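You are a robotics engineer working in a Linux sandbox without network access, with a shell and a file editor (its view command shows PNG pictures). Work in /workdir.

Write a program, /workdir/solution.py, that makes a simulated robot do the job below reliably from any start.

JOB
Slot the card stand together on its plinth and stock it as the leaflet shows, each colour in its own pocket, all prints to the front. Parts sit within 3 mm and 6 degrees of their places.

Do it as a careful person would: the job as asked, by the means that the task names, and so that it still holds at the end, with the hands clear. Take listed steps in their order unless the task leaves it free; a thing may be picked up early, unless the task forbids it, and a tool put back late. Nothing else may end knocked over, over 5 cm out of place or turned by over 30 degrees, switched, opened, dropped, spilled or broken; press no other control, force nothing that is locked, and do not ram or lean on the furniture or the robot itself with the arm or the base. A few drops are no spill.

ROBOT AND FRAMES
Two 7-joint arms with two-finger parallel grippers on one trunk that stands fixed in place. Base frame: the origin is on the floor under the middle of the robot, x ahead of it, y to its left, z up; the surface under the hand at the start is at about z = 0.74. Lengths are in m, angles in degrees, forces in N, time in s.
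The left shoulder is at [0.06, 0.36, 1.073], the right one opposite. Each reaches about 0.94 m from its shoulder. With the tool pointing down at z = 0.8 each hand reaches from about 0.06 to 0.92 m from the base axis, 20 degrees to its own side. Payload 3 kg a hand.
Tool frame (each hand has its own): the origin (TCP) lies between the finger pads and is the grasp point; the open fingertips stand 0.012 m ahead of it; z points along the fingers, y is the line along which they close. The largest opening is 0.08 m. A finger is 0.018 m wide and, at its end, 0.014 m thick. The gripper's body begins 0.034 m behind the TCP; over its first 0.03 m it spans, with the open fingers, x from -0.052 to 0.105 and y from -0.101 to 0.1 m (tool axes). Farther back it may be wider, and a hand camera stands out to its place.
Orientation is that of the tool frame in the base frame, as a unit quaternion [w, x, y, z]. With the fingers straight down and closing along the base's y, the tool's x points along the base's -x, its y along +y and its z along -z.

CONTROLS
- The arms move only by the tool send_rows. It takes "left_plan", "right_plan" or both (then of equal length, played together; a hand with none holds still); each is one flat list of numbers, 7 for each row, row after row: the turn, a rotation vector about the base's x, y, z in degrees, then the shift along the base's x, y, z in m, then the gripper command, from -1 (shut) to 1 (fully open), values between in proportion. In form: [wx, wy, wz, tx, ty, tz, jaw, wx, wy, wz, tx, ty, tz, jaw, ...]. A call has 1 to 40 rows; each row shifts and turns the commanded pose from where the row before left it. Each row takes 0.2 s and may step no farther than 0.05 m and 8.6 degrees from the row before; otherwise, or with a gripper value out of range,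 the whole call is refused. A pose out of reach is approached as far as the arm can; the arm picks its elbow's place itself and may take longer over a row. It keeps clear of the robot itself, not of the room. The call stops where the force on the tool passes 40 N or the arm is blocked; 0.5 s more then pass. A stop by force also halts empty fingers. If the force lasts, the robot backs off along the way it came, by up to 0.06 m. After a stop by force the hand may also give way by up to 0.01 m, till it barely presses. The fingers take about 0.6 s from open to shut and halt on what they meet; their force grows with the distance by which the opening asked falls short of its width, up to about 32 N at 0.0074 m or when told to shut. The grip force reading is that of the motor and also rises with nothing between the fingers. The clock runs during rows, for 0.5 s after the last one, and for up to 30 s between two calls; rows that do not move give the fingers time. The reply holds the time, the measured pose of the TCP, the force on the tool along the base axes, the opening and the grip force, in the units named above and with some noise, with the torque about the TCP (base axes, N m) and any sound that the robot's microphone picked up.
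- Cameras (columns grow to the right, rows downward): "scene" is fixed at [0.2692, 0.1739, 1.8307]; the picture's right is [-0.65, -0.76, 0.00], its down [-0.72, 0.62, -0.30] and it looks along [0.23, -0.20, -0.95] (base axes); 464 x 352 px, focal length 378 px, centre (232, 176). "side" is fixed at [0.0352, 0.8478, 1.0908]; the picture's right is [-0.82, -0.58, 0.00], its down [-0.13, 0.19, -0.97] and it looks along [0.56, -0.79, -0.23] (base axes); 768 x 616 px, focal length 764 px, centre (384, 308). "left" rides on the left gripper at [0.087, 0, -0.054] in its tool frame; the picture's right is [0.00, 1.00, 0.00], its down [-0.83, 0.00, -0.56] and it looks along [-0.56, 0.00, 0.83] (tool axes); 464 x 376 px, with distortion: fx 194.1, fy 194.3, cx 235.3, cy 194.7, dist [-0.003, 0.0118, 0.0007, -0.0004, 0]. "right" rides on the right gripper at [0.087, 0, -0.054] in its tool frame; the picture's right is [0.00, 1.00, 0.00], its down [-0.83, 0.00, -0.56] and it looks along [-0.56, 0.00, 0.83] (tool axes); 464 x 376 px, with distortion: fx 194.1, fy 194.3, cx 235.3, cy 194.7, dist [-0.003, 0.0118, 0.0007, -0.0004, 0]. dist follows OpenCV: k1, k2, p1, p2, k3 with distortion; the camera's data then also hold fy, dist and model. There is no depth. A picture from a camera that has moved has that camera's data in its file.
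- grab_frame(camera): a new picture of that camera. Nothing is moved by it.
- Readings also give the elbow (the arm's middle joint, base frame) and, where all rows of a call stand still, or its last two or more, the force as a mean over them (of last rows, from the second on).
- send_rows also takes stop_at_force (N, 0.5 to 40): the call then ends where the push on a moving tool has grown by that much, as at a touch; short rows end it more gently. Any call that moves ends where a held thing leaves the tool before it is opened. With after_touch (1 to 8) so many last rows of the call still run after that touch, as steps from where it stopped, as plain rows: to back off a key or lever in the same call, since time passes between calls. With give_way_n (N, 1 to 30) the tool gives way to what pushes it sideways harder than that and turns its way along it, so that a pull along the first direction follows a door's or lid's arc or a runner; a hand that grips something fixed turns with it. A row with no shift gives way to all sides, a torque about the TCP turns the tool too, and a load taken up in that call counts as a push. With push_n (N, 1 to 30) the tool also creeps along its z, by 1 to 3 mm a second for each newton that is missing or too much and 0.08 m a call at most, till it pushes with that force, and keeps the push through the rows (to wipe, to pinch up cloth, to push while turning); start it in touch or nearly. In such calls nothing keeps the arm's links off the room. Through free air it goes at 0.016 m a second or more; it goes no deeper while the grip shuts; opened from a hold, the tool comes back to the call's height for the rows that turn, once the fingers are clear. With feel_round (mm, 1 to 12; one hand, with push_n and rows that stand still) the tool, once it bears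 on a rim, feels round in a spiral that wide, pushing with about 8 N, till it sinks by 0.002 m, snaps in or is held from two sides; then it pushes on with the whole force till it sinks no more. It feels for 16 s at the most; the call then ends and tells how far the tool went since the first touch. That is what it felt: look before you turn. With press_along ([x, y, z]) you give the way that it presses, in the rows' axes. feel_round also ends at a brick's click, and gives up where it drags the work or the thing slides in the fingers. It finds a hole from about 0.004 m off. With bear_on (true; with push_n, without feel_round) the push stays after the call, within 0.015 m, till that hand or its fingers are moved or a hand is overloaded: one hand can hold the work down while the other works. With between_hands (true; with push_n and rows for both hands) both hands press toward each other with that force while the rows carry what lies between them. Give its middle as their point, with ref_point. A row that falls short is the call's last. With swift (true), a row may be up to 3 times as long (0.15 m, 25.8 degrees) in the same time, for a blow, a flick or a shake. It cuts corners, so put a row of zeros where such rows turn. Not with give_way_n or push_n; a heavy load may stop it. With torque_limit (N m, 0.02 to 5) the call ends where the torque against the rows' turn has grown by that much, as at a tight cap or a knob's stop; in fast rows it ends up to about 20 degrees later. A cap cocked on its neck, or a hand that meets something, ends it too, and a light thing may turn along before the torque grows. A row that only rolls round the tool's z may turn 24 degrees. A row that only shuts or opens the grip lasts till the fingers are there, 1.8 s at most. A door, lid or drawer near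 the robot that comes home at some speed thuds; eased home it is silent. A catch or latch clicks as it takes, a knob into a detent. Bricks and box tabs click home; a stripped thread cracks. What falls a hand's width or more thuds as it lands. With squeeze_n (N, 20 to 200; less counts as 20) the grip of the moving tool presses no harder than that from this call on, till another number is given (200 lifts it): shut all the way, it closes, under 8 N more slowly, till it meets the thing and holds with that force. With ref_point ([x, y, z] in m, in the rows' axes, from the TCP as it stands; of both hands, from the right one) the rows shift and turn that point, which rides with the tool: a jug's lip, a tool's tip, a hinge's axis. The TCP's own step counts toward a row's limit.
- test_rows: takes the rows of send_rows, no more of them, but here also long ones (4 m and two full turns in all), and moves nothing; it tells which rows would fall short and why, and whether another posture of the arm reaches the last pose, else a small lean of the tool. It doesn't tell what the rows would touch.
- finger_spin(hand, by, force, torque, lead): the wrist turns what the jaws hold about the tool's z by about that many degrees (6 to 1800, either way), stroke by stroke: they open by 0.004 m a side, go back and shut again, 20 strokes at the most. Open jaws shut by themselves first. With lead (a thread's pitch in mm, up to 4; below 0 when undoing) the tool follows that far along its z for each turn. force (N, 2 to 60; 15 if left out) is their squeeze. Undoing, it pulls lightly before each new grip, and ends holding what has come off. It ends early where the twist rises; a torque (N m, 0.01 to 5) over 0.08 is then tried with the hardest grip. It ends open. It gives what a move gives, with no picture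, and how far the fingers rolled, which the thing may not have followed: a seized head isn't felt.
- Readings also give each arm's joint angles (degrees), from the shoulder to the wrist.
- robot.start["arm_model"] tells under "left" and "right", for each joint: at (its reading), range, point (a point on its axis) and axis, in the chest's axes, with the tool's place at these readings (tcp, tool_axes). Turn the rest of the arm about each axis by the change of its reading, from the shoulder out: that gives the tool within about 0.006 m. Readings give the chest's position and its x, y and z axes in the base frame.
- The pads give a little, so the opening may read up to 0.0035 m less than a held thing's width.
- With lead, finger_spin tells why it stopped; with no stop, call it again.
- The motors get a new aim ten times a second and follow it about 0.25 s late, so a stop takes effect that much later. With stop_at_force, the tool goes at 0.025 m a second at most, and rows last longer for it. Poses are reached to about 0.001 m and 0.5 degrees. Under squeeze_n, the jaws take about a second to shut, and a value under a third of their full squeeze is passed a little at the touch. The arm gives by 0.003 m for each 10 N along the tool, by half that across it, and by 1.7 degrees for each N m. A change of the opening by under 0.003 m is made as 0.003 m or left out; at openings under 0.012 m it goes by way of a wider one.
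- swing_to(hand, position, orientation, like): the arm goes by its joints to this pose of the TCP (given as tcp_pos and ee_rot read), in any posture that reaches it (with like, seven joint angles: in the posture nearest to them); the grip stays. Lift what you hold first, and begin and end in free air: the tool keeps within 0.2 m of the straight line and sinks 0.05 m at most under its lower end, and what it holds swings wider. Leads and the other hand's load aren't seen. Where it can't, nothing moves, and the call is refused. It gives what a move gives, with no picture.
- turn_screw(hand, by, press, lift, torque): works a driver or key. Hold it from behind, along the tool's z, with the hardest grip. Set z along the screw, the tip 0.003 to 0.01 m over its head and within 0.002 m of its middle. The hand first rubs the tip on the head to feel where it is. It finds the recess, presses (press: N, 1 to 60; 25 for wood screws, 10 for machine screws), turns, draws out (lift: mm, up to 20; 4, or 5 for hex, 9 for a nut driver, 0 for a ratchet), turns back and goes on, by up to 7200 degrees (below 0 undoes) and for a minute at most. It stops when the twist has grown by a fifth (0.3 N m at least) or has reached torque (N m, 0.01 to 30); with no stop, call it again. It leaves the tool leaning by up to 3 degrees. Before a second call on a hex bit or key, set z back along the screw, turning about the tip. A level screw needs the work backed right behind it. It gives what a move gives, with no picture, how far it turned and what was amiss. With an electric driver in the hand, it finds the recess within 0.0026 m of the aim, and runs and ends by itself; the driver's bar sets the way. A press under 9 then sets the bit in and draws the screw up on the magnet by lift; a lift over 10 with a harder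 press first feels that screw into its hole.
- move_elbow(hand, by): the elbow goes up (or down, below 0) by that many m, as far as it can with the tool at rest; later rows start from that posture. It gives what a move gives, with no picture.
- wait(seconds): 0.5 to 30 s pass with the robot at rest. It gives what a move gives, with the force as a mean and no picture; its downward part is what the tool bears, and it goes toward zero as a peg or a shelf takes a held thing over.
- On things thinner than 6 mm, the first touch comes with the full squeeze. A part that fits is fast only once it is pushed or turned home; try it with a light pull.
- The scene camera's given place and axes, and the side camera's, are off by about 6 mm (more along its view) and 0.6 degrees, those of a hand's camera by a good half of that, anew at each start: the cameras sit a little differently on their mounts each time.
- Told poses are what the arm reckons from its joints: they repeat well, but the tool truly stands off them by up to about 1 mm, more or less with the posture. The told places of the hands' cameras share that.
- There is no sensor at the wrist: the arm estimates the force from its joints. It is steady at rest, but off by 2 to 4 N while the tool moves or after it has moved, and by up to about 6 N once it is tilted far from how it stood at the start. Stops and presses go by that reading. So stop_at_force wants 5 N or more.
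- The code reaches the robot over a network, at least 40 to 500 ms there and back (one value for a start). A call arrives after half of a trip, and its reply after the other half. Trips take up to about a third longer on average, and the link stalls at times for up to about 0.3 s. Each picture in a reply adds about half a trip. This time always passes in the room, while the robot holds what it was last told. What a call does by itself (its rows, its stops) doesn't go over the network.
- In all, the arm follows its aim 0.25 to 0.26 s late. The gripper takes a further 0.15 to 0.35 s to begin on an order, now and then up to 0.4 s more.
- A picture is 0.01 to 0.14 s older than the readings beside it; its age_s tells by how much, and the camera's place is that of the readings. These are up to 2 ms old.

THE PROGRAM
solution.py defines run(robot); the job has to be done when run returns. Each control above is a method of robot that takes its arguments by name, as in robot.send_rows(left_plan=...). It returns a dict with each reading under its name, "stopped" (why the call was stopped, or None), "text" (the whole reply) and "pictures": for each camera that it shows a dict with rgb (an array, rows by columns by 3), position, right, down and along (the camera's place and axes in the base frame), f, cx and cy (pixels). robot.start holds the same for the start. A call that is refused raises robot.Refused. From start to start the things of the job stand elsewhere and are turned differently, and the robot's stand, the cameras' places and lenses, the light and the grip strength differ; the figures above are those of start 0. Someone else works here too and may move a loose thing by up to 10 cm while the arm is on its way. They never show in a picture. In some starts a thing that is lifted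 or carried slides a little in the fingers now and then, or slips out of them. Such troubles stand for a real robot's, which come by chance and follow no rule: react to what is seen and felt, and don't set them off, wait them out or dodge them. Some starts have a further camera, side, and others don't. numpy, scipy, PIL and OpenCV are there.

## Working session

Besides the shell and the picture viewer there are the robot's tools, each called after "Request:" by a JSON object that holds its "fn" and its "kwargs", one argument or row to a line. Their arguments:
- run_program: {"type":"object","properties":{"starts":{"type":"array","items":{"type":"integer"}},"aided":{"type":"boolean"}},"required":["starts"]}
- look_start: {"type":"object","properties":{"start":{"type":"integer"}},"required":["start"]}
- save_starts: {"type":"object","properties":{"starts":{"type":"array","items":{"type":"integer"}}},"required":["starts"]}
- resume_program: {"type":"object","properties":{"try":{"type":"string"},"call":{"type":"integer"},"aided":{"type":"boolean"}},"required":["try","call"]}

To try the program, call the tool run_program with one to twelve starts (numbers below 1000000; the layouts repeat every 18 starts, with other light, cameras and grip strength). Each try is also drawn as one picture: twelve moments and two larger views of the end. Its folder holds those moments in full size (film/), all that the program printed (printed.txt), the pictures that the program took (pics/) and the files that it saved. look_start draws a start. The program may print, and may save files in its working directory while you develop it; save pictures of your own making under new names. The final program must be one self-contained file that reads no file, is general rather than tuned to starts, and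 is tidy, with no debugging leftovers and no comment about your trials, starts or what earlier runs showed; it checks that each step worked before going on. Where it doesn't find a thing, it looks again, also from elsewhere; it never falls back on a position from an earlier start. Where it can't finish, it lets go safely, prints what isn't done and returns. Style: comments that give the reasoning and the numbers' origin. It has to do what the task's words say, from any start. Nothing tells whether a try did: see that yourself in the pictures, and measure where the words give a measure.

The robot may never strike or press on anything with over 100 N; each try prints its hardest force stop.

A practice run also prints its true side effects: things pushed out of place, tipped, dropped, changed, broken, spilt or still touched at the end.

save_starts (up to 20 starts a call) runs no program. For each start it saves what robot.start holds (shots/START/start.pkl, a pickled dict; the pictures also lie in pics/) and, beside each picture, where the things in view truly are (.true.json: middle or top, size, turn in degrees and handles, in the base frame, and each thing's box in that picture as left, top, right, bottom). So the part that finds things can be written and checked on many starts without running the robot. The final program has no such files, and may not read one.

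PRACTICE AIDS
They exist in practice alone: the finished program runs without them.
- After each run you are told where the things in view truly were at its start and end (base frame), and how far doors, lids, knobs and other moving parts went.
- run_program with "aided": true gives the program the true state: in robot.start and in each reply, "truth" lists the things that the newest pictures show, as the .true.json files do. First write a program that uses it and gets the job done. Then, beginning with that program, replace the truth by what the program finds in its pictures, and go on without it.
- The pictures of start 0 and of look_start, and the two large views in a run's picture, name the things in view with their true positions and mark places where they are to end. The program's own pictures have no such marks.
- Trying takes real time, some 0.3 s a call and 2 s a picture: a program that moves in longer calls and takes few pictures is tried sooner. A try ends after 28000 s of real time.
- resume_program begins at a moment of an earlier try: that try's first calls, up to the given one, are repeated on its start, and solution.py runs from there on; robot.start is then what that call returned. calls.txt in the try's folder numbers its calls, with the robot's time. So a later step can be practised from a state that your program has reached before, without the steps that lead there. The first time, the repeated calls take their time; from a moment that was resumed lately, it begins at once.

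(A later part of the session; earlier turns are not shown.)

```bash
cd /workdir && cat src/h_plan.py src/i_watch.py src/f_arm.py
```

```text
# ---------------------------------------------------------------- choosing grasps

# The tool in the part's frame, the width held (mm), whether that is a pinch of a flat part's edges,
# and how much wider than usual the fingers have to come (mm).
Grasp = collections.namedtuple("Grasp", "T width cost pinch spare", defaults=(False, 0))
Move = collections.namedtuple("Move", "cost arm grasp goal opening release")
STEEP = np.cos(63 * DEG)  # tilted farther from straight down, the wrist comes near the table


@functools.lru_cache(maxsize=None)
def grasps_for(shape):
    """Ways to hold a part. The fingers close along its x or y axis, and lean about that axis.
    The pads reach 12 mm past the TCP, so a TCP level with an edge still has 12 mm of hold."""
    top = shape.high[2] / MM
    if shape is CHEEK:  # by the third step, the nearest to its middle that the palm allows
        ways = [("x", 5, (0, 36, STEP_TOP[3] - depth), lean, abs(lean) / 20 - depth / 20)
                for depth in (12, 7) for lean in (0, 15, -15, 30, -30)]
    elif shape is SIGN:  # by its ends, as a hand round its faces would foul the boards
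        ways = [("x", 70, (0, 0, top - depth), lean, abs(lean) / 60 - depth / 20)
                for depth in (10, 6, 2) for lean in (0, 15, -15, 25, -25, 30, 35, -35, 45, -45)]
        # Set toward the front, the palm clears the front shelf with less lean.
        ways += [("x", 70, (0, -front, top - 10), lean, lean / 60 + front / 8 - 0.5)
                 for front, lean in ((9, 13), (9, 16), (7, 19))]
    elif shape is SHELF:  # by its divider
        ways = [("x", 5, (0, 0, top - depth), lean, abs(lean) / 60 - depth / 20)
                for depth in (12, 7, 2) for lean in (0, 12, -12, 22, -22, 32, -32)]
    elif shape is PACK:  # by its faces, or else across its 76 mm, which the jaws just clear
        ways = [("y", 24, (x, 0, z), lean, abs(x) / 60 + max(abs(z) - 38, 0) / 25)
                for x in (0, 14, -14, 28, -28) for z in (49.5, 44, 37, 25, 0, -25, -37)
                for lean in range(-165, 181, 15)]
        ways += [("x", 76, (0, y, z), lean, 1 + abs(y) / 12 + abs(z) / 80)
                 for y in (0, 5, -5, 9, -9, 13, -13, 16, -16) for z in (40, 25, 0, -25, -40)
                 for lean in range(-165, 181, 15)]
    else:
        ways = [("y", 5, (x, 0, top - depth), lean, abs(x) / 25 + abs(lean) / 20 - depth / 20)
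                for depth in (11, 7, 4, 1, -1) for x in (0, 30, -30, 60, -60, 80, -80) for lean in (0, 15, -15)]
    grasps = [Grasp(shift(*point) @ turn(axis, lean) @ turn("z", flip + 90 * (axis == "x")) @ DOWN, width, cost)
              for axis, width, point, lean, cost in ways for flip in (0, 180)]
    room = Solids([(shape.boxes, np.eye(4))]).clearance(PALM, [grasp.T for grasp in grasps])
    return [grasp for grasp, mm in zip(grasps, room / MM) if mm > 4]


@functools.lru_cache(maxsize=None)
def pinches_for(shape):
    """Ways to take a flat part that lies: by two of its edges, the fingertips 2 mm short of its
    underside. A hand that is pitched toward the part's top can then stand it up. Each way has a
    frame whose x axis joins the two edges."""
    ways = []
    if shape is SIGN:
        ways = [(shift(0, 0, 22 + pitch / 5), 70, pitch, 0) for pitch in (0, 30, 38, 45, -45)]
    elif shape is CHEEK:  # between the top riser and the rear edge, or else between a step and the foot
        ways = [(shift(0, 44.45, 80) @ turn("z", 90), 47.1, pitch, 0) for pitch in (0, 30, 38, 45, -30)]
        ways += [(shift(0, y, top / 2) @ turn("z", 90) @ turn("y", 90), top, pitch, 0)
                 for y, top in ((-30, STEP_TOP[1]), (2, STEP_TOP[2])) for pitch in (0, 30, -30)]
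    elif shape in BOARDS:
        # Most boards are too tall for the jaws, but one finger's corner catches in a notch by 3 mm
        # while the other bears on the end. The board then turns a little, and the gap shrinks.
        ways = [(turn("z", end) @ shift(89.2, 0, 2.5) @ turn("y", -30), 27.5, 0, 16) for end in (0, 180)]
        ways += [(shift(x, 0, 29) @ turn("y", 90), 58, 0, 0) for x in (86, -86, 50, -50) if shape is BOARDS[0]]
    return [Grasp(T @ turn("z", face) @ shift(y=0.5 - 12 * np.cos(pitch * DEG) - 9 * abs(np.sin(pitch * DEG)))
                  @ turn("x", 90 - pitch) @ turn("z", flip + 90) @ DOWN, width, 3 + spare / 8, True, spare)
            for T, width, pitch, spare in ways for face in (0, 180) for flip in (0, 180)]


def seats():
    """Where the flat parts and the shelves belong, in the plinth's frame and in the leaflet's
    order, and then the six pockets."""
    level = [z - SLOT_DEPTH for z in STEP_TOP[1:4]]
    rows = [CHEEK_Y + (a + b) / 2 for a, b in zip(NOTCH_Y, NOTCH_Y[1:])]
    return ([shift(x, CHEEK_Y, -SLOT_DEPTH) for x in (CHEEK_X, -CHEEK_X)]
            + [shift(0, CHEEK_Y + y, floor - BOARD_NOTCH - SLOT_DEPTH) for y, floor in zip(NOTCH_Y, NOTCH_FLOOR)]
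            + [shift(0, y, z) for y, z in zip(rows, level)] + [shift(0, SIGN_Y, -SLOT_DEPTH)]
            + [shift(x, y, z + 55) for y, z in zip(rows, level) for x in (-44, 44)])


# ---------------------------------------------------------------- knowing where things are

# Places on the table (x, y to the arm's own side) and the tool's tilt for each. Seen from 0.44 m
# they cover all that the arms reach, and every place there from several sides.
SWEEP = ((0.45, 0.1, 5), (0.67, 0.02, 0), (0.71, 0.2, 15), (0.67, 0.48, 15), (0.46, 0.36, 8), (0.34, 0.45, 25))
ON_TABLE = spread((10, 10, 0), (0, 0, 3))  # a thing that lies flat, roughly placed
IN_RACK = spread((0.8, 0.8, 0.3), 0.4)     # the play between the rack's posts
MOUNT = spread(4, 0.5)                     # a hand camera's told place, from the task
STAND = spread(0.4, 0.06)                  # the arm's own error, from posture to posture
STAND_PLAY = spread((1.5, 1.5, 0.3), (0.05, 0.05, 0.7))  # the loose plinth, from look to look


def seat_play(thing):
    """How far a part that rests in its place can be off, by the room round it."""
    if thing.shape is PACK:
        return spread((2, 2, 0.05), (1, 0.5, 1.5))
    return spread((1.5 if thing.shape is SHELF else 0.4, 0.4, 0.05), 0.5)


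class StandMoved(Trouble):
    """The plinth is not where it was last measured."""


class Watch(Cell):
    """Finds the things and keeps track of them."""

    stock = None  # the packs, in the order of the pockets

    def sweep(self, yaw):
        views = []
        for arm in self.arms[::-1]:
            self.park(self.other(arm))
            for x, y, tilt in SWEEP:
                tool = viewing(np.array([x, y * arm.model.side, TABLE]), yaw, tilt, 0.44)
                with contextlib.suppress(NoWay):
                    if arm.model.solve(tool)[1][0] > 0:
                        self.travel(arm, tool)
                        views.append(self.shoot(arm))
        return views

    def calibrate(self, views):
        """Fits the plinth and the cameras' true places on the hands to close views from all sides."""
        plinth, scene = self.scene.plinth, self.scene.known()
        free = {plinth: ON_TABLE, **{arm.mount: MOUNT for arm in self.arms}}
        trials, guess = [], plinth.local
        for yaw in (0, 90, 180, 270):  # close views settle which side is the front
            for link in free:
                link.local = guess @ turn("z", yaw) if link is plinth else np.eye(4)
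            sight = fit(views, [plinth], free, scene, (14, 12, 10, 8, 8, 6, 6, 4, 4, 3, 2, 1.5))
            trials.append((sight[plinth][0], yaw, [link.local for link in free]))
        for link, local in zip(free, max(trials)[2]):
            link.local = local
        free.update({plinth: spread(0.5, 0.1), **{view.stand: STAND for view in views}})
        if fit(views, [plinth], free, scene, (2, 1.5, 1.5))[plinth][0] < 0.7:
            raise Trouble("the plinth is not where it was first seen")

    def survey(self, yaw):
        """Finds everything anew, with the cameras turned by `yaw` for the first look round."""
        scene = self.scene = Scene()
        self.unseen = 270  # the leaflet
        views = self.sweep(yaw)
        if not (scene.find_plinth(views) and scene.find_leaflet(views)):
            raise Trouble("the plinth or the leaflet is not in sight")
        self.unseen = 120  # a cheek in the rack
        close = []
        for arm in self.arms:
            self.park(self.other(arm))
            close += self.look_round(arm, outline(scene.plinth), 0.21, 4)
        self.calibrate(close)
        views += close
        if not scene.find_rack(views):
            raise Trouble("the rack is not in sight")
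        for thing in scene.packs + scene.shelves:
            if not scene.find_loose(thing, views):
                views += self.sweep(yaw + 40)
                if not scene.find_loose(thing, views):
                    raise Trouble(f"the {thing.name} is not in sight")
        scene.find_tray(views)
        scene.find_leaflet(views)
        scene.find_table(views)
        self.unseen = 0
        close = self.look_round(self.arm_for(scene.rack.T[:3, 3]), outline(scene.rack), 0.3, 2)
        # All things in all views at once pin the cameras down better than the plinth alone does.
        bases = [scene.plinth, scene.rack, *scene.shelves, *scene.packs]
        fit(views + close, bases + scene.racked,
            {**dict.fromkeys(bases, spread((3, 3, 0.3), (0.05, 0.05, 1.5))), **{arm.mount: MOUNT for arm in self.arms},
             **{view.stand: STAND for view in views + close}}, scene.known())
        self.stock = scene.read_map(views) or self.read_map_closely()
        return views

    def read_map_closely(self):
        leaflet = self.scene.leaflet
        cells = put(leaflet.T, np.array([[x, -1, z] for x, z in MAP_CELLS]) * MM)
        views = self.look_round(self.arm_for(cells[0]), cells, 0.25, 3)
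        stock = self.scene.find_leaflet(views) and self.scene.read_map(views)
        if not stock:
            raise Trouble("the leaflet's map cannot be read")
        return stock

    def still_there(self, thing, views, play, enough=0.55, refit=True):
        """Fits a thing, with what rides on it, near its last pose. Says whether it is there,
        or None if the views show too little of it to tell."""
        before = thing.local
        sight = fit(views, self.scene.family(thing), {thing: play}, self.scene.known()).values()
        there = share_of(sight) > enough if sum(count for _, count in sight) >= 25 else None
        if not (there and refit):
            thing.local = before
        return there

    def share(self, thing, views, play):
        """Fits a part, and returns the share of its edges that the views then bear out."""
        return fit(views, [thing], {thing: play}, self.scene.known(), (4, 3, 1.5))[thing][0]

    def best_guess(self, thing, views, play, rivals, rival_play):
        """Fits a part from its pose and from rival ones. A rival has to do clearly better,
        since labels, creases and shadows bear out some of a wrong pose too."""
        to_beat, best = self.share(thing, views, play) + 0.13, thing.local
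        for thing.local in rivals if to_beat < 1 else ():
            now = self.share(thing, views, rival_play)
            if now > to_beat:
                to_beat, best = now, thing.local
        thing.local = best

    def find_in_seat(self, thing, views):
        """A shelf or a pack may have been pushed along. A flat part may hang on its slot's rim,
        or lie along its slot a little, with one end on the rim and the other one in."""
        offsets, play = [shift(5), shift(-5)], seat_play(thing)
        if thing in self.scene.racked:
            along = np.eye(3)[int(thing.shape is CHEEK)]
            tilt = np.cross(along, [0, 0, 1]) * 5.5 * MM / (thing.shape.high @ along)
            offsets = [shift(z=10.5)] + [from_twist(np.r_[side * along * mm * MM + [0, 0, 5.5 * MM], side * tilt])
                                         for side in (1, -1) for mm in (2, 7)]
            play = play + spread(2 * along, np.sign(abs(tilt)))
        self.best_guess(thing, views, seat_play(thing), [thing.local @ T for T in offsets], play)

    def loose_things(self):
        return [thing for thing in self.scene.shelves + self.scene.packs + self.scene.racked
                if thing.local is not None and thing.parent is None]

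    def arm_for(self, place):
        """The arm to look at a place: the one on that side, unless it has a part in its hand."""
        near = self.left if place[1] > 0.1 else self.right
        return self.other(near) if self.load(near) else near

    def look_about(self, place, distance):
        """Three views of the table round a place, from above anything that may stand there."""
        span = distance - 0.18  # of the table that a view takes in, to either side
        around = np.insert(grid(place[:2, None] + [-span, 1.1 * span], span / 2), 2, TABLE + 0.025, axis=2)
        self.unseen = 120
        try:
            return self.look_round(self.arm_for(place), around.reshape(-1, 3), distance, 3)
        finally:
            self.unseen = 0

    @staticmethod
    def lose(thing):
        if thing.local is not None:
            thing.last, thing.local, thing.parent, thing.read = thing.T, None, None, False

    def search(self, thing):
        """Finds a thing that has left its place: first close by, then all over the table."""
        self.lose(thing)
        place = put(thing.last, thing.shape.middle)
        region = np.clip(place[:2, None] + [-0.16, 0.16], *np.array(Scene.REGION).T[..., None])
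        for distance in (0.3, 0.22):
            views = self.look_about(place, distance)
            if self.fell_home(thing, views) or self.scene.find_loose(thing, views, region, (0.02, 0.06, 0.1, 0.15)):
                return self.settle(thing, views)
        for views in map(self.sweep, (0, 40)):
            if self.scene.find_loose(thing, views, heights=(0.03, 0.08)):
                return self.settle(thing, views)
        raise Trouble(f"the {thing.name} is not to be found")

    def settle(self, thing, views):
        """Mends what a fit leaves open for a flat part: which way round it is, and its tilt and
        height, since a pinch has only 2 mm to spare. Unless the views speak against it, a part that
        is within 12 degrees of level is level, and rests on the ground or on the rack's posts."""
        if thing in self.scene.racked and thing.parent is None:
            fitted, middle = thing.T, pose(thing.shape.middle)
            up = np.round(fitted[2, :3] * 0.5 / np.cos(12 * DEG))
            trials = [(self.share(thing, views, spread(0.3, 0.3)) - 0.12, self.on_ground(thing, fitted, 0))]
            if up.any():
                tilt = pose(axes=Rotation.align_vectors([fitted[2, :3]], [up])[0].as_matrix())
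                for sink in (6, 0):
                    thing.local = self.on_ground(thing, fitted @ middle @ tilt @ inv(middle), sink)
                    trials.append((self.share(thing, views, self.play_of(thing, 3)) + sink / 100, thing.local))
            thing.local = max(trials, key=lambda trial: trial[0])[1]
        if thing.shape is SIGN or thing.shape in BOARDS and thing.parent is None:
            self.scene.orient(thing, views)

    def on_ground(self, thing, T, sink):
        """The lowest pose, at most `sink` mm under this one, in which a part is clear of all else.
        Its outer 3 mm do not count, as they often touch what stopped it; under the leaflet it can slide,
        and upright it may lean on the boards."""
        shape, poses = thing.shape, [raised(T, mm) for mm in np.arange(-sink, 16, 0.25)]
        rim = 3 * MM * (abs(T[2, :3]) < 0.2) * (shape.high - shape.low > 10 * MM)
        core = np.clip(shape.boxes, (shape.low + rim)[:, None], (shape.high - rim)[:, None])
        ground = self.obstacles(thing, self.scene.leaflet, *self.scene.boards * int(T[2, 2] > 0.95))
        return poses[np.argmax(ground.clearance(core, poses) > -0.2 * MM)]

    def fell_home(self, thing, views):
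        """Among parts of its own colour only its edges show a part, so its seat is tried by those."""
        plinth = self.scene.plinth
        if thing.seat is not None and np.linalg.norm((plinth.T @ thing.seat - thing.last)[:2, 3]) < 0.03:
            thing.local, thing.parent = thing.seat, plinth
            self.find_in_seat(thing, views)
            if self.still_there(thing, views, seat_play(thing), 0.7) and self.scene.colour_fits(thing, views):
                return True
            thing.local, thing.parent = None, None
        return False

    def search_base(self, base):
        """Finds the plinth or the rack anew, and says whether it has moved."""
        before = base.T
        if not any(self.scene.find_base(base, self.look_about(before[:3, 3], distance)) for distance in (0.34, 0.42)):
            raise Trouble(f"the {base.name} is not to be found")
        return max(apart(before, base.T)) > 1.2

    def review(self, views, *but):
        """Someone may have moved things: looks for each that the views miss in its place."""
        for thing in self.loose_things():
            if thing not in but and self.still_there(thing, views, spread(2, 2), refit=False) is False:
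                self.inspect(thing, self.arm_for(thing.T[:3, 3]))

    def play_of(self, thing, mm):
        """How far a part may be from where it was last seen: `mm` if nothing holds it."""
        if thing.parent is self.scene.rack:
            return IN_RACK
        up = abs(thing.T[2, :3]) > 0.9999
        if thing in self.scene.racked and not thing.parent and up.any():  # it is known to be level
            return spread(np.where(up, 0.02, mm), np.where(up, mm, 0.02))
        return seat_play(thing) if thing.parent else spread(mm, mm)

    def inspect(self, thing, arm):
        """Close views of a thing, and its pose from them."""
        for attempt in range(3):
            if thing in self.scene.racked:
                # Seen edge-on, a flat part would not show where it stands along its slot.
                normal = thing.T[:3, 0 if thing.shape is CHEEK else 1]
                views = self.look_round(arm, outline(thing), 0.2, 1 if thing.parent and not attempt else 2,
                                        lambda d: min(abs(d @ normal), 0.5))
            else:
                views = self.look_round(arm, outline(thing), 0.18, 2)
            if thing.parent is self.scene.plinth:
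                self.find_in_seat(thing, views)
            # Its dark slot bears out half the edges of a sign that has toppled.
            enough = 0.68 if thing.shape is SIGN and thing.parent is self.scene.plinth else 0.55
            # Deep shade hides a colour, but then nearly all of the edges have to show.
            if (self.still_there(thing, views, self.play_of(thing, 4), enough)
                    and (self.scene.colour_fits(thing, views) or self.still_there(thing, views, spread(0.3, 0.3), 0.9))):
                self.settle(thing, views)
                return views + (self.read_label(thing, arm, views) if thing.shape is PACK else [])
            if attempt or not (thing.parent and self.search_base(thing.parent)):
                self.search(thing)
        raise Trouble(f"the {thing.name} does not show clearly")

    def read_label(self, pack, arm, views):
        """Settles which way round a pack is, if need be with more views, which it returns."""
        self.scene.read_print(pack, views)
        more = []
        while not pack.read and len(more) < 2 and pack.T[2, 1] < 0.5:  # no view gets under a pack
            front = -pack.T[:3, 1]
            marks = put(pack.T, np.array([[x, -14, z] for x in (-15, 15) for z in (-30, 22, 38)]) * MM)
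            more.append(self.look_at(arm, marks, 0.15 + 0.04 * len(more), lambda d: 3 * min(d @ front, 0.75)))
            self.still_there(pack, views + more, spread(1, 1))
            self.scene.read_print(pack, views + more)
        return more
# ---------------------------------------------------------------- moving one arm

class Trouble(Exception):
    """A step did not work out; the text says how."""


class NoWay(Trouble):
    """An arm cannot get somewhere; it has touched nothing in trying."""


class Arm(Link):
    """Keeps the commanded pose of one hand, since rows are steps from that pose."""

    parent = None

    def __init__(self, robot, name, readings):
        self.robot, self.name, self.readings = robot, name, readings
        chest = pose(readings["chest position"], np.array(readings["chest axes"]).T)
        self.model = Kinematics(robot.start["arm_model"][name], chest)
        self.aim = self.tool
        self.opening = round(self.gap)  # asked, in mm
        self.grasp = None               # by which it took a part last
        self.lifted = np.zeros(3)       # where "down" was in the tool frame as it took that part
        self.mount = Mount()

    @property
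    def tool(self):
        w, x, y, z = self.readings[self.name + "_ee_rot"]
        return pose(self.readings[self.name + "_tcp_pos"], Rotation.from_quat([x, y, z, w]).as_matrix())

    local = tool

    @property
    def joints(self):
        return np.array(self.readings[self.name + "_joint angles"]) * DEG

    @property
    def gap(self):
        return self.readings[self.name + "_finger_gap"] / MM

    @property
    def holds(self):
        """The pads give, so the opening reads up to 3.5 mm less than the part's width."""
        return -3.5 < self.gap - self.grasp.width < 2

    def rows(self, poses, **options):
        """One row for each pose. Returns whether a touch that was asked for ended them."""
        for first in range(0, len(poses), 40):
            plan, passed = [], [self.aim]
            for T in poses[first:first + 40]:
                # The robot rounds rows to four decimals; the aim follows the rounded steps.
                spin = Rotation.from_matrix(T[:3, :3] @ self.aim[:3, :3].T).as_rotvec(degrees=True).round(4)
                step = (T[:3, 3] - self.aim[:3, 3]).round(4)
                self.aim = pose(self.aim[:3, 3] + step,
                                Rotation.from_rotvec(spin, degrees=True).as_matrix() @ self.aim[:3, :3])
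                passed.append(self.aim)
                plan += [*spin, *step, min(self.opening / 40 - 1, 1)]
            reply = self.robot.send_rows(**{self.name + "_plan": [float(v) for v in plan]}, **options)
            self.readings.update(reply)
            why = reply["stopped"] or ""
            if "as much as was asked" in why:
                # After a touch the aim lies on the rows' line, after other stops at the tool.
                line = [between(A, B, s) for A, B in zip(passed, passed[1:]) for s in np.linspace(0, 1, 21)]
                self.aim = min(line, key=lambda T: np.hypot(*apart(T, self.tool))) if "line" in why else self.tool
                return True
            if why or any("out of reach" in key for key in reply):
                self.aim = self.tool
                raise self._trouble(why)
        return False

    def _trouble(self, why):
        return Trouble(why.split(";")[0]) if why else NoWay(f"the {self.name} hand cannot get there")

    def line(self, *goals, step=30, **options):
        """Straight through the goals, at `step` mm and at most 8 degrees a row."""
        poses, here = [], self.aim
        for goal in goals:
            mm, degrees = apart(here, goal)
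            count = int(max(mm / step, degrees / min(8, step))) + 1
            poses += [between(here, goal, (i + 1) / count) for i in range(count)]
            here = goal
        return self.rows(poses, **options)

    def jaws(self, opening, **options):
        self.opening = opening
        self.rows([self.aim], **options)

    def swing(self, goal, posture):
        """By the joints to a pose. Says whether the robot took that on."""
        x, y, z, w = Rotation.from_matrix(goal[:3, :3]).as_quat()
        try:
            reply = self.robot.swing_to(hand=self.name, position=goal[:3, 3].tolist(),
                                        orientation=[float(v) for v in (w, x, y, z)],
                                        like=(posture / DEG).tolist())
        except self.robot.Refused:
            return False
        self.readings.update(reply)
        self.aim = goal
        if reply["stopped"] or max(apart(goal, self.tool)) > 4:
            self.aim = self.tool
            raise self._trouble(reply["stopped"])
        return True
```

```bash
cd /workdir && cat src/e_find.py
```

```text
# ---------------------------------------------------------------- finding things by their colours

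def merits(*wanted, worth=1.0, **special):
    """What a pixel of each kind says for a surface of the wanted kinds. The ground speaks against
    it; the colour of some other thing says nothing, since that thing may stand in front."""
    table = dict.fromkeys(NAMES, 0.0)
    table.update(white=-1, pale=-0.7, brown=-1, mat=-1, other=-0.5, dark=-0.3)
    if "brown" in wanted or "white" in wanted:
        table.update(wood=-0.3)
    if "wood" in wanted or "white" in wanted:
        table.update(pale=worth / 2)  # overexposed wood, or white in warm light
    table.update(dict.fromkeys(wanted, worth), **special)
    return tuple(table.values())


def only(kind, worth=1.0):
    return tuple(worth * (name == kind) for name in NAMES)


class Pattern:
    """Surface points with their area normals, and the merits that hold at each."""

    def __init__(self, *patches):
        self.points = np.concatenate([p for p, _, _ in patches]).astype(np.float32)
        self.normals = np.concatenate([n for _, n, _ in patches]).astype(np.float32)
        self.tables = tuple(dict.fromkeys(table for _, _, table in patches))
        self.layer = np.concatenate([np.full(len(p), self.tables.index(table)) for p, _, table in patches])


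def pattern_of(thing, pitch):
    points, normals = thing.shape.skin(pitch)
    if thing.colour == "white":  # the table is white too, so it counts in full only on darker ground
        return Pattern((points, normals, merits("white", worth=0.2, print=1)))
    if thing.shape is SIGN:  # shadows are dark too, but do not end where it does
        margin = Shape([[-46, 46, -1, 1, -11, 55]], [[-39, 39, -1, 1, -4, 48]]).skin(pitch)
        return Pattern((points, normals, merits("dark", white=-0.5)), (*margin, only("dark", -0.7)))
    if thing.shape is not PACK:
        return Pattern((points, normals, merits(thing.colour)))
    # The label is 64 x 86 mm, white with flowers in the pack's colour. White counts for it only
    # where the colour frames it ("print"), or the table would be taken for a label.
    front = normals[:, 1] < 0
    label = front & (abs(points[:, 0]) < 32 * MM) & (abs(points[:, 2]) < 43 * MM)
    tables = (merits(thing.colour, print=-0.2), merits(thing.colour, print=0.6, white=-0.5, pale=-0.4),
              merits(thing.colour, worth=0.5, print=1, white=-0.1, pale=-0.1, brown=-0.6))
    return Pattern(*[(points[part], normals[part], table)
                     for part, table in zip((~front, front & ~label, label), tables)])


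def flat_patch(boxes, pitch, table, cut=()):
    """The face y = 0 of boxes on the leaflet, given as [x0, x1, z0, z1] in mm."""
    points, normals = Shape(*[[[a, b, 0, 1, c, d] for a, b, c, d in rows] for rows in (boxes, cut)]).skin(pitch)
    front = normals[:, 1] < 0
    return points[front], normals[front], table


def leaflet_pattern():
    """The bottom row of the leaflet: the finished stand on the left, the map on the right."""
    plan, cells, stand = [63, 141, 11, 80], [70, 133, 29, 69], [-122, -82, 22, 68]
    return Pattern(flat_patch([plan], 7, merits("wood", worth=2), [cells]),
                   flat_patch([cells], 7, merits(*PACK_COLOURS, worth=3)),
                   flat_patch([stand], 10, merits(*PACK_COLOURS, "wood", "teal", "dark", "mat", "brown")),
                   flat_patch([[-200, 200, 5, 90]], 16, merits("white", worth=0.3), [plan, [-140, -65, 5, 90]]))


def rack_pattern(parts):
    """The base's bare rim, and the top 20 mm of each part, which its neighbours do not hide."""
    points, normals = RACK.skin(16)
    rim = (normals[:, 2] > 0) & ((abs(points[:, 0]) > 0.1) | (points[:, 1] < -0.1))
    patches = [(points[rim], normals[rim], merits("brown"))]
    for part in parts:
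        points, normals = part.shape.skin(20)
        top = points[:, 2] > part.shape.high[2] - (60 if part.shape is CHEEK else 20) * MM
        patches.append((put(part.local, points[top]), normals[top] @ part.local[:3, :3].T, merits(part.colour)))
    return Pattern(*patches)


class Evidence:
    """Views in which the robot and the things already known no longer count."""

    def __init__(self, views, known=(), colour=None):
        self.views, self.kinds, self.maps = views, [], {}
        for view in views:
            kinds, robot = view.kinds.copy(), view.cover(view.robot)
            dark = self._dark_patches(view) if colour == "dark" else np.zeros_like(robot)
            kinds[view.shows("dark") & (colour == "dark")] = NAMES.index("other")
            kinds[dark] = NAMES.index("dark")
            # The sign may lie on the plinth or lean on the front board; on all else, dark is shadow.
            order = {PLINTH: 0, BOARDS[0]: 2, SIGN: 3}
            for thing in sorted(known, key=lambda thing: order.get(thing.shape, 1)):
                covered = view.cover(Solids([(thing.shape.hull, thing.T)]))
                own = view.shows(thing.colour, "white", "pale", "other", "dark") | (thing.shape is LEAFLET)
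                kinds[covered & own] = HIDDEN
                if thing.shape in (PLINTH, BOARDS[0]):
                    kinds[covered & dark] = NAMES.index("dark")
            if colour in PACK_COLOURS:
                framed = self._framed((kinds == NAMES.index(colour)) & ~robot)
                kinds[framed & ~view.shows(*PACK_COLOURS, "mat")] = NAMES.index("print")
            elif colour == "white":
                framed = self._framed(view.shows("mat")) | self._framed(view.shows("brown"))
                kinds[framed & view.shows("white", "pale") & (kinds != HIDDEN)] = NAMES.index("print")
            kinds[robot] = HIDDEN
            self.kinds.append(kinds)

    @staticmethod
    def _dark_patches(view):
        """Dark areas that could be the sign: no thin shadows, and nothing far wider than it ever looks."""
        def tidied(mask, operation, size):
            return cv2.morphologyEx(np.uint8(mask), operation, np.ones((size, size))) > 0

        dark = view.shows("dark", "white") & (view.rgb.max(2) < GLEAM)
        dark = tidied(tidied(dark, cv2.MORPH_OPEN, 3), cv2.MORPH_CLOSE, 7)  # that fills the lettering in
        count, patches = cv2.connectedComponents(np.uint8(dark))
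        return dark & (np.bincount(patches.ravel(), minlength=count) < 6000)[patches]

    @staticmethod
    def _framed(mask):
        """The convex hulls of the mask's patches, with gaps of up to 6 pixels bridged."""
        framed = np.zeros(mask.shape, np.uint8)
        count, patches = cv2.connectedComponents(cv2.dilate(np.uint8(mask), np.ones((7, 7))))
        for i in np.nonzero(np.bincount(patches[mask], minlength=count) > 40)[0]:
            cv2.fillConvexPoly(framed, cv2.convexHull(cv2.findNonZero(np.uint8(mask & (patches == i)))), 1)
        return framed > 0

    def match(self, pattern, poses, blur):
        """For each pose, the area (m2) that bears the pattern out, less the area against it."""
        key = pattern.tables, blur
        if key not in self.maps:
            self.maps.clear()  # they are large, so only the latest are kept
            self.maps[key] = [np.stack([cv2.GaussianBlur(np.float32(table)[kinds], (0, 0), blur)
                                        for table in pattern.tables]) for kinds in self.kinds]
        gain = np.zeros(len(poses))
        for view, layers in zip(self.views, self.maps[key]):
            C = (view.base.T @ poses).astype(np.float32)
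            points = C[:, :3, :3] @ pattern.points.T + C[:, :3, 3:]
            facing = -((C[:, :3, :3] @ pattern.normals.T) * points).sum(1) / np.sqrt((points ** 2).sum(1))
            depth = np.maximum(points[:, 2], 0.01)
            u, v = [(points[:, a] / depth * view.focal[a] + view.centre[a] + 0.5).astype(np.int32) for a in (0, 1)]
            inside = (u >= 0) & (u < view.size[0]) & (v >= 0) & (v < view.size[1]) & (facing > 0)
            gain += (layers[pattern.layer, v * inside, u * inside] * facing * inside).sum(1)
        return gain

    def share(self, pattern, T):
        """Of the area that says something, the net share for the pattern; and that area per view."""
        either = copy.copy(pattern)
        either.tables = tuple(tuple(map(abs, table)) for table in pattern.tables)
        area = self.match(either, T[None], 0.7)[0]
        return self.match(pattern, T[None], 0.7)[0] / max(area, 1e-9), area / len(self.views)

    def likely_places(self, colours, region, height, count):
        """Places in the region ((x0, x1), (y0, y1)) where most views show one of the colours."""
        lattice = np.insert(grid(region, 0.015), 2, height, axis=2)
        places = lattice.reshape(-1, 3)
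        heat, sights = np.zeros(len(places)), np.full(len(places), 1.5)  # one view alone proves little
        for view, kinds in zip(self.views, self.kinds):
            masks = np.stack([np.isin(kinds, [NAMES.index(c) for c in colours]), kinds != HIDDEN], 2)
            found = cv2.remap(cv2.GaussianBlur(np.float32(masks), (0, 0), 7),
                              np.float32(view.project(lattice)), None, cv2.INTER_NEAREST)
            heat += np.sqrt(found[..., 0].ravel())
            sights += found[..., 1].ravel()
        return places[np.argsort(-heat / sights)[:count]]

    def climb(self, pattern, poses, wander, blurs, keep, loose=None, ceiling=0):
        """The best few of the poses, each moved by trial and error to where it matches best.
        `wander` is the spread of the first trials, about the base axes. A `loose` shape rests
        with its lowest corner between the table and the ceiling (m) over it."""
        random = np.random.default_rng(0)
        for blur in blurs:
            gain = np.concatenate([self.match(pattern, poses[i:i + 1000], blur) for i in range(0, len(poses), 1000)])
            poses = poses[np.argsort(-gain)[:keep]]
            for shrink in (1, 0.8, 0.6, 0.5):
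                moves = from_twist(random.normal(size=(len(poses), 16, 6)) * wander * shrink * blur / blurs[0]
                                   * (random.random((len(poses), 16, 6)) < 0.6) * (np.arange(16) > 0)[:, None])
                trials = np.repeat(poses[:, None], 16, 1)
                trials[..., :3, :3] = moves[..., :3, :3] @ trials[..., :3, :3]
                trials[..., :3, 3] += moves[..., :3, 3]
                if loose:
                    foot = (trials[..., 2, :3] @ loose.corners.T).min(-1) + trials[..., 2, 3] - TABLE
                    trials[..., 2, 3] += np.clip(foot, 0, ceiling) - foot
                gain = self.match(pattern, trials.reshape(-1, 4, 4), blur).reshape(-1, 16)
                poses = trials[np.arange(len(poses)), gain.argmax(1)]
            keep = max(keep // 2, 2)
        return poses[np.argsort(-gain.max(1))]


def grid(region, pitch):
    return np.stack(np.meshgrid(*[np.arange(a, b, pitch) for a, b in region]), -1)


def every_way(places, rests, yaws):
    """Poses for all places, ways to rest (poses over a place on the ground) and yaws."""
    turned = np.array([turn("z", yaw) @ rest for rest in rests for yaw in yaws])
    poses = np.tile(turned, (len(places), 1, 1, 1))
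    poses[..., :2, 3] += places[:, None, :2]
    poses[..., 2, 3] += TABLE
    return poses.reshape(-1, 4, 4)


def resting(shape, *turns):
    """The shape, turned in these ways, on the ground with its middle over the origin."""
    out = []
    for T in turns:
        corners = put(T, shape.corners)
        out.append(pose(-np.r_[put(T, shape.middle)[:2], corners[:, 2].min()]) @ T)
    return out


class Scene:
    """All things of the job, with their poses as far as they are known."""

    REGION = ((0.2, 0.92), (-0.66, 0.62))  # the table within the arms' reach

    def __init__(self):
        self.plinth = Thing("plinth", PLINTH, "wood")
        self.leaflet = Thing("leaflet", LEAFLET, "white")
        self.rack, self.tray = Thing("rack", RACK, "brown"), Thing("tray", TRAY, "brown")
        self.cheeks = [Thing(f"cheek {i + 1}", CHEEK, "wood") for i in range(2)]
        self.boards = [Thing(f"board {i + 1}", shape, colour)
                       for i, (shape, colour) in enumerate(zip(BOARDS, ("teal", "white", "white", "teal")))]
        self.sign = Thing("price sign", SIGN, "dark")
        self.shelves = [Thing(f"shelf {i + 1}", SHELF, "wood") for i in range(3)]
        self.packs = [Thing(f"{colour} pack", PACK, colour) for colour in PACK_COLOURS]
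        self.racked = [self.sign, *self.boards, *self.cheeks]  # as the rack holds them
        self.things = [self.plinth, self.leaflet, self.rack, self.tray, *self.racked, *self.shelves, *self.packs]
        self.table = None  # its outline

    def known(self, *but):
        return [thing for thing in self.things if thing.local is not None and thing not in but]

    def family(self, thing):
        """The thing and all that rides on it."""
        return [part for part in self.known() if thing in part.chain]

    def find_plinth(self, views):
        evidence, plinth = Evidence(views, self.known(self.plinth)), self.plinth
        places = evidence.likely_places(["wood", "pale"], self.REGION, TABLE + 0.016, 150)
        starts = every_way(places, resting(PLINTH, np.eye(4)), range(-180, 0, 30))
        best = evidence.climb(pattern_of(plinth, 16), starts, spread((12, 12, 0), (0, 0, 8)), (5, 2.5, 1.2), 8)[0]
        if evidence.share(pattern_of(plinth, 16), best)[0] < 0.5:
            return False
        # Its outline is nearly square; only the slots tell which side is the front.
        trials = []
        for yaw in (0, 90, 180, 270):
            plinth.local = best @ turn("z", yaw)
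            sight = fit(views, [plinth], {plinth: spread((8, 8, 0), (0, 0, 5))}, self.known(), (6, 4, 3, 2))
            trials.append((sight[plinth][0], yaw, plinth.local))
        plinth.local = max(trials)[2]
        return True

    def find_base(self, base, views):
        """Looks for the plinth or the rack, with what is on it, within 0.12 m of where it was."""
        before, family, patches = base.T, self.family(base), []
        for part in family:
            T, (points, normals) = inv(before) @ part.T, part.shape.skin(18)
            # The parts hide one another, so the colour of any of them will do.
            patches.append((put(T, points), normals @ T[:3, :3].T, merits(part.colour, white=0, pale=0)))
        starts = every_way(grid(before[:2, 3:] + [-0.12, 0.13], 0.02).reshape(-1, 2), resting(base.shape, np.eye(4)),
                           heading(before) + np.arange(-36, 37, 12))
        rough = Evidence(views, self.known(*family)).climb(
            Pattern(*patches), starts, spread((8, 8, 0), (0, 0, 5)), (5, 2.5, 1.2), 8)[0]
        trials = [(0.55, before)]
        # A fit may take one rim of a 5 mm edge for the other, so it is begun from either side too.
        for base.local in (before, rough, rough @ shift(y=4), rough @ shift(y=-4)):
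            sight = fit(views, family, {base: spread((8, 8, 0), (0, 0, 4))}, self.known(), (6, 4, 3, 2, 1.5))
            trials.append((share_of(sight.values()), base.local))
        base.local = max(trials, key=lambda trial: trial[0])[1]
        return base.local is not before

    def find_leaflet(self, views):
        evidence, pattern = Evidence(views, self.known(self.leaflet)), leaflet_pattern()
        # It stands on a ledge 4 mm high; the starts have the map's middle over their place.
        lean = turn("x", -30)
        rest = pose(-put(lean, np.array([102, 0, 45]) * MM) * [1, 1, 0] + [0, 0, 4 * MM]) @ lean
        places = evidence.likely_places(PACK_COLOURS + ("wood",), ((0.55, 1.05), (-0.6, 0.5)), TABLE + 0.043, 400)
        starts = every_way(places, [rest], (-110, -90, -70))
        for _ in range(4):
            best = evidence.climb(pattern, starts, spread((6, 6, 0), (0, 0, 2.5)), (3, 2, 1, 0.7), 12)[0]
            colours = self._map_colours(evidence, best).sum(0)
            # A pack that stands there looks much like the map, but has one colour only.
            if evidence.share(pattern, best)[0] > 0.5 and (colours > 0.03 * colours.sum()).sum() >= 4:
                self.leaflet.local = best
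                return True
            starts = starts[np.linalg.norm(starts[:, :2, 3] - best[:2, 3], axis=1) > 0.05]
        return False

    @staticmethod
    def _map_colours(evidence, leaflet):
        """How much of each pack colour (columns) shows in each of the map's cells (rows)."""
        areas = np.zeros((6, 6))
        for (i, (x, z)), (j, colour) in itertools.product(enumerate(MAP_CELLS), enumerate(PACK_COLOURS)):
            cell = Pattern(flat_patch([[x - 11, x + 11, z - 3, z + 3]], 3, only(colour)))
            areas[i, j] = evidence.match(cell, leaflet[None], 0.7)[0]
        return areas

    def read_map(self, views):
        """The packs in the order of the map's cells, or None if the views leave a doubt."""
        areas = self._map_colours(Evidence(views, self.known(self.leaflet)), self.leaflet.T)
        order = areas.argmax(1)
        clear = len(set(order)) == 6 and (areas.max(1) > 0.6 * areas.sum(1)).all()
        return [self.packs[j] for j in order] if clear else None

    def find_rack(self, views):
        evidence, rack = Evidence(views, self.known(self.rack, *self.racked)), self.rack
        for i, part in enumerate(self.racked):  # 45 mm apart, the cheeks' tall ends to the right
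            part.parent, part.local = rack, shift(0, 45 * (i - 3), 8) @ turn("z", -90 * (part.shape is CHEEK))
        pattern = rack_pattern(self.racked)
        # Floor and carpet share its colours, so every place is tried.
        starts = every_way(grid(self.REGION, 0.025).reshape(-1, 2), resting(RACK, np.eye(4)), range(-150, -29, 15))
        rack.local = evidence.climb(pattern, starts, spread((10, 10, 0), (0, 0, 5)), (5, 3, 1.5, 0.7), 16)[0]
        shown = [rack, *self.racked]
        sight = fit(views, shown, {rack: spread((5, 5, 1), (0, 0, 2))}, self.known(), (4, 3, 2, 1.5))
        found = np.median([share for share, _ in sight.values()]) > 0.5
        if not found:
            for thing in shown:
                thing.local, thing.parent = None, None
        return found

    def find_tray(self, views):
        evidence, pattern = Evidence(views, self.known(self.tray)), pattern_of(self.tray, 22)
        # The floor is brown too, so the search keeps to where the shelves and packs lie.
        middle = np.median([thing.T[:2, 3] for thing in self.shelves + self.packs if thing.local is not None], 0)
        places = evidence.likely_places(["brown"], middle[:, None] + [-0.15, 0.15], TABLE + 0.008, 150)
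        starts = every_way(places, resting(TRAY, np.eye(4)), range(-180, 0, 30))
        self.tray.local = evidence.climb(pattern, starts, spread((15, 15, 0), (0, 0, 6)), (6, 3, 1.5), 8)[0]
        fit(views, [self.tray], {self.tray: spread((10, 10, 0), (0, 0, 3))}, self.known(), (8, 5, 3, 2))

    def find_table(self, views):
        """The outline round all wide areas that most views show white, or green for the mat."""
        lattice = np.insert(grid(self.REGION, 0.015), 2, TABLE, axis=2)
        bare, counts = [NAMES.index(name) for name in ("white", "pale", "mat")], 0
        for view, kinds in zip(views, Evidence(views, self.known()).kinds):
            masks = np.float32(np.stack([np.isin(kinds, bare), kinds != HIDDEN], 2))
            counts += cv2.remap(masks, np.float32(view.project(lattice)), None, cv2.INTER_NEAREST)
        # It takes three views at the least, and patches of 0.075 m each way.
        top = cv2.morphologyEx(np.uint8(counts[..., 0] >= 0.75 * (counts[..., 1] + 1)), cv2.MORPH_OPEN,
                               np.ones((5, 5)), borderValue=0)
        bases = [put(base.T, base.shape.corners) for base in (self.tray, self.rack, self.plinth)]
        self.table = cv2.convexHull(np.float32(np.concatenate([lattice[top > 0], *bases])[:, :2]))

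    def on_table(self, points):
        """How far inside the table's outline the points lie."""
        return np.array([cv2.pointPolygonTest(self.table, (x, y), True) for x, y, _ in points.tolist()])

    def on_tray(self, points):
        """How far inside the tray's edge the points lie."""
        return np.min(TRAY.high[:2] - abs(put(inv(self.tray.T), points)[..., :2]), -1)

    def find_loose(self, thing, views, region=REGION, heights=(0.02, 0.06)):
        """Looks for a part that stands, leans or lies in the region, with its middle near one of
        these heights over the table; says whether it is there."""
        others, shape = self.known(thing, self.tray, self.rack), thing.shape
        across = "y" if shape is CHEEK else "x"
        leans = (0, 90, -90, 30, -30, 60, -60) if thing in self.racked else (0, 90, -90)
        rests = resting(shape, *[turn(across, lean) for lean in leans], *[turn("y", 90)] * (shape is PACK))
        coarse, fine, middle = pattern_of(thing, 16), pattern_of(thing, 7), pose(shape.middle)
        ceiling, before = max(heights) - 0.044, (thing.local, thing.parent)
        for _ in range(3):
            evidence, starts = Evidence(views, others, thing.colour), []
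            for height in heights:
                places = evidence.likely_places([thing.colour, "print"][thing.colour == "white":], region,
                                                TABLE + height, 35 + 215 * (shape is SIGN))  # much is dark
                poses = every_way(places, rests, range(0, 360, 20))
                poses[:, 2, 3] += np.clip(TABLE + height - (poses @ middle)[:, 2, 3], 4 * MM, ceiling - 8 * MM)
                starts.append(poses)
            rough = evidence.climb(coarse, np.concatenate(starts), spread((7, 7, 3), (5, 5, 9)), (4, 3), 24,
                                   shape, ceiling)[:6]
            both_ways = np.concatenate([rough, rough @ middle @ turn("z", 180) @ inv(middle)])
            thing.parent = None
            thing.local = evidence.climb(fine, both_ways, spread(2.5, 3), (2, 1.3, 0.7), 6, shape, ceiling)[0]
            edges, count = fit(views, [thing], {thing: spread(4, 5)}, self.known(), (3, 2, 1.5, 1.5))[thing]
            # In its true pose a part bears out well over half of its area and of its edges.
            if evidence.share(fine, thing.T)[0] > 0.4 and edges > 0.5 and count > 25:
                return True
            others.append(copy.copy(thing))  # something else of that colour: look past it
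        thing.local, thing.parent = before
        return False

    def colour_fits(self, thing, views):
        """Edges alone can be found in wood grain too; this asks whether the colour is there."""
        if thing.shape is SIGN:
            return self._darkness(thing, views) > (0.6 if thing.parent else 0.3)  # lying, it mirrors the lamps
        evidence = Evidence(views, self.known(thing, self.tray, self.rack), thing.colour)
        return evidence.share(pattern_of(thing, 7), thing.T)[0] > -0.3

    def read_print(self, pack, views):
        """Turns a pack's frame so that its print is on the right face and the right way up,
        as far as the views show that."""
        if self._label(pack, views, 12.2) > self._label(pack, views, -12.2):
            pack.local, pack.read = pack.local @ turn("z", 180), False
        top, bottom = [self._writing(pack, views, end) for end in (1, -1)]
        if not pack.read and abs(top - bottom) > 0.028 and max(top, bottom) >= 0.05:
            pack.local, pack.read = pack.local @ turn("y", 180 * (bottom > top)), True

    def orient(self, part, views):
        """Turns the frame of the sign or a board, whose outline is the same any way round, so that
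        its price or its notches are where they show. Of equally good ways it takes the one nearest
        to how the part stood before."""
        if part.shape is SIGN:
            faces = [[[x, -2.7, z + up] for up in (0, 11) for z in (26, 29) for x in range(-26, 27, 2)]]
        else:
            faces = [[[side * x, y, z] for x in (CHEEK_X, CHEEK_X - 10) for side in (1, -1) for z in (2, 4, 6, 8)]
                     for y in (-2.7, 2.7)]
        before, middle, trials = part.local, pose(part.shape.middle), []
        earlier = part.T if part.last is None else part.last
        for flip in [np.eye(4)] + [turn(axis, 180) for axis in "xyz"]:
            part.local = before @ middle @ flip @ inv(middle)
            alike = (part.T * earlier)[:3, :3].sum(0) @ [0.005, 0, 0.01]
            trials.append((self._contrast(part, faces, views) + alike, part.local))
        part.local = max(trials, key=lambda trial: trial[0])[1]

    def _contrast(self, part, faces, views):
        """How much the first half of a face's marks differs from the second. The price makes that
        0.3 or more, and a plain face under 0.1; unseen counts as 0.15."""
        found = []
        for marks, view in itertools.product(faces, views):
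            colours, seen, sharpness = self._colours(part, marks, view)
            both = seen.reshape(2, -1).all(0)
            if sharpness > 0.3 and both.mean() > 0.4:
                first, second = colours.reshape(2, -1, 3)[:, both].mean(1)
                found.append(abs(first - second).sum() / (first + second).sum())
        return max(found, default=0.15)

    def _colours(self, thing, marks, view):
        """The colours at marks (mm) on a part's front or back, which of them are in sight, and how
        many pixels a mm makes there, as the mean of both ways across the face."""
        marks = np.array(marks) * MM
        sight = put(inv(thing.T), view.eye) - marks.mean(0)
        facing = max(sight[1] * np.sign(marks[0, 1]), 0) / np.linalg.norm(sight)
        marks = put(thing.T, marks)
        at, hidden = view.project(marks), solids_of(self.known(thing)).hide(marks, view.eye)
        seen = (at > 2).all(1) & (at < np.array(view.size) - 3).all(1) & ~hidden & ~view.robot.hide(marks, view.eye)
        colours = cv2.remap(view.rgb, np.float32(at[None]), None, cv2.INTER_LINEAR)[0] / view.cast + 1
        return colours, seen, view.focal[0] * MM / np.linalg.norm(sight) * np.sqrt(facing)

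    def _darkness(self, sign, views):
        """The share of the sign's faces in sight that is dark."""
        dark = []
        for y, view in itertools.product((-2.7, 2.7), views):
            marks = [[x, y, z] for x in range(-30, 31, 6) for z in range(4, 41, 4)]
            colours, seen, sharpness = self._colours(sign, marks, view)
            dark += list(colours[seen & (sharpness > 0.25)].max(1) < GLEAM)
        return sum(dark) / max(len(dark), 1)

    def _label(self, pack, views, y):
        """How much the views speak for a label on this face. In any light, the least of red, green
        and blue is over 0.8 of the greatest on a label, and under 0.7 on plain card."""
        marks, votes = [[x, y, z] for x in range(-26, 27, 13) for z in range(-36, 37, 12)], 0
        for colours, seen, sharpness in (self._colours(pack, marks, view) for view in views):
            if seen.sum() >= 8 and sharpness > 0.35:
                paleness = np.percentile(colours[seen].min(1) / colours[seen].max(1), 60)
                votes += np.clip(paleness - 0.75, -0.1, 0.1) * sharpness ** 2
        return votes

    def _writing(self, pack, views, end):
        """How much darker the label is 34 mm from its middle than just above and below. The greeting
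        makes that 0.08 to 0.3 at the top; beside the stems it is 0.02 at most. Unseen counts as 0.05."""
        marks = [[x, -12.2, end * z] for z in (25.5, 32.5, 35, 40.5) for x in np.r_[-18:-8:1.5, 9:19:1.5]]
        best = 0.55, 0.05
        for colours, seen, sharpness in (self._colours(pack, marks, view) for view in views):
            if seen.all() and sharpness > best[0]:
                rows = colours.reshape(4, -1).mean(1)
                best = sharpness, 1 - rows[1:3].sum() / rows[::3].sum()
        return best[1]
```

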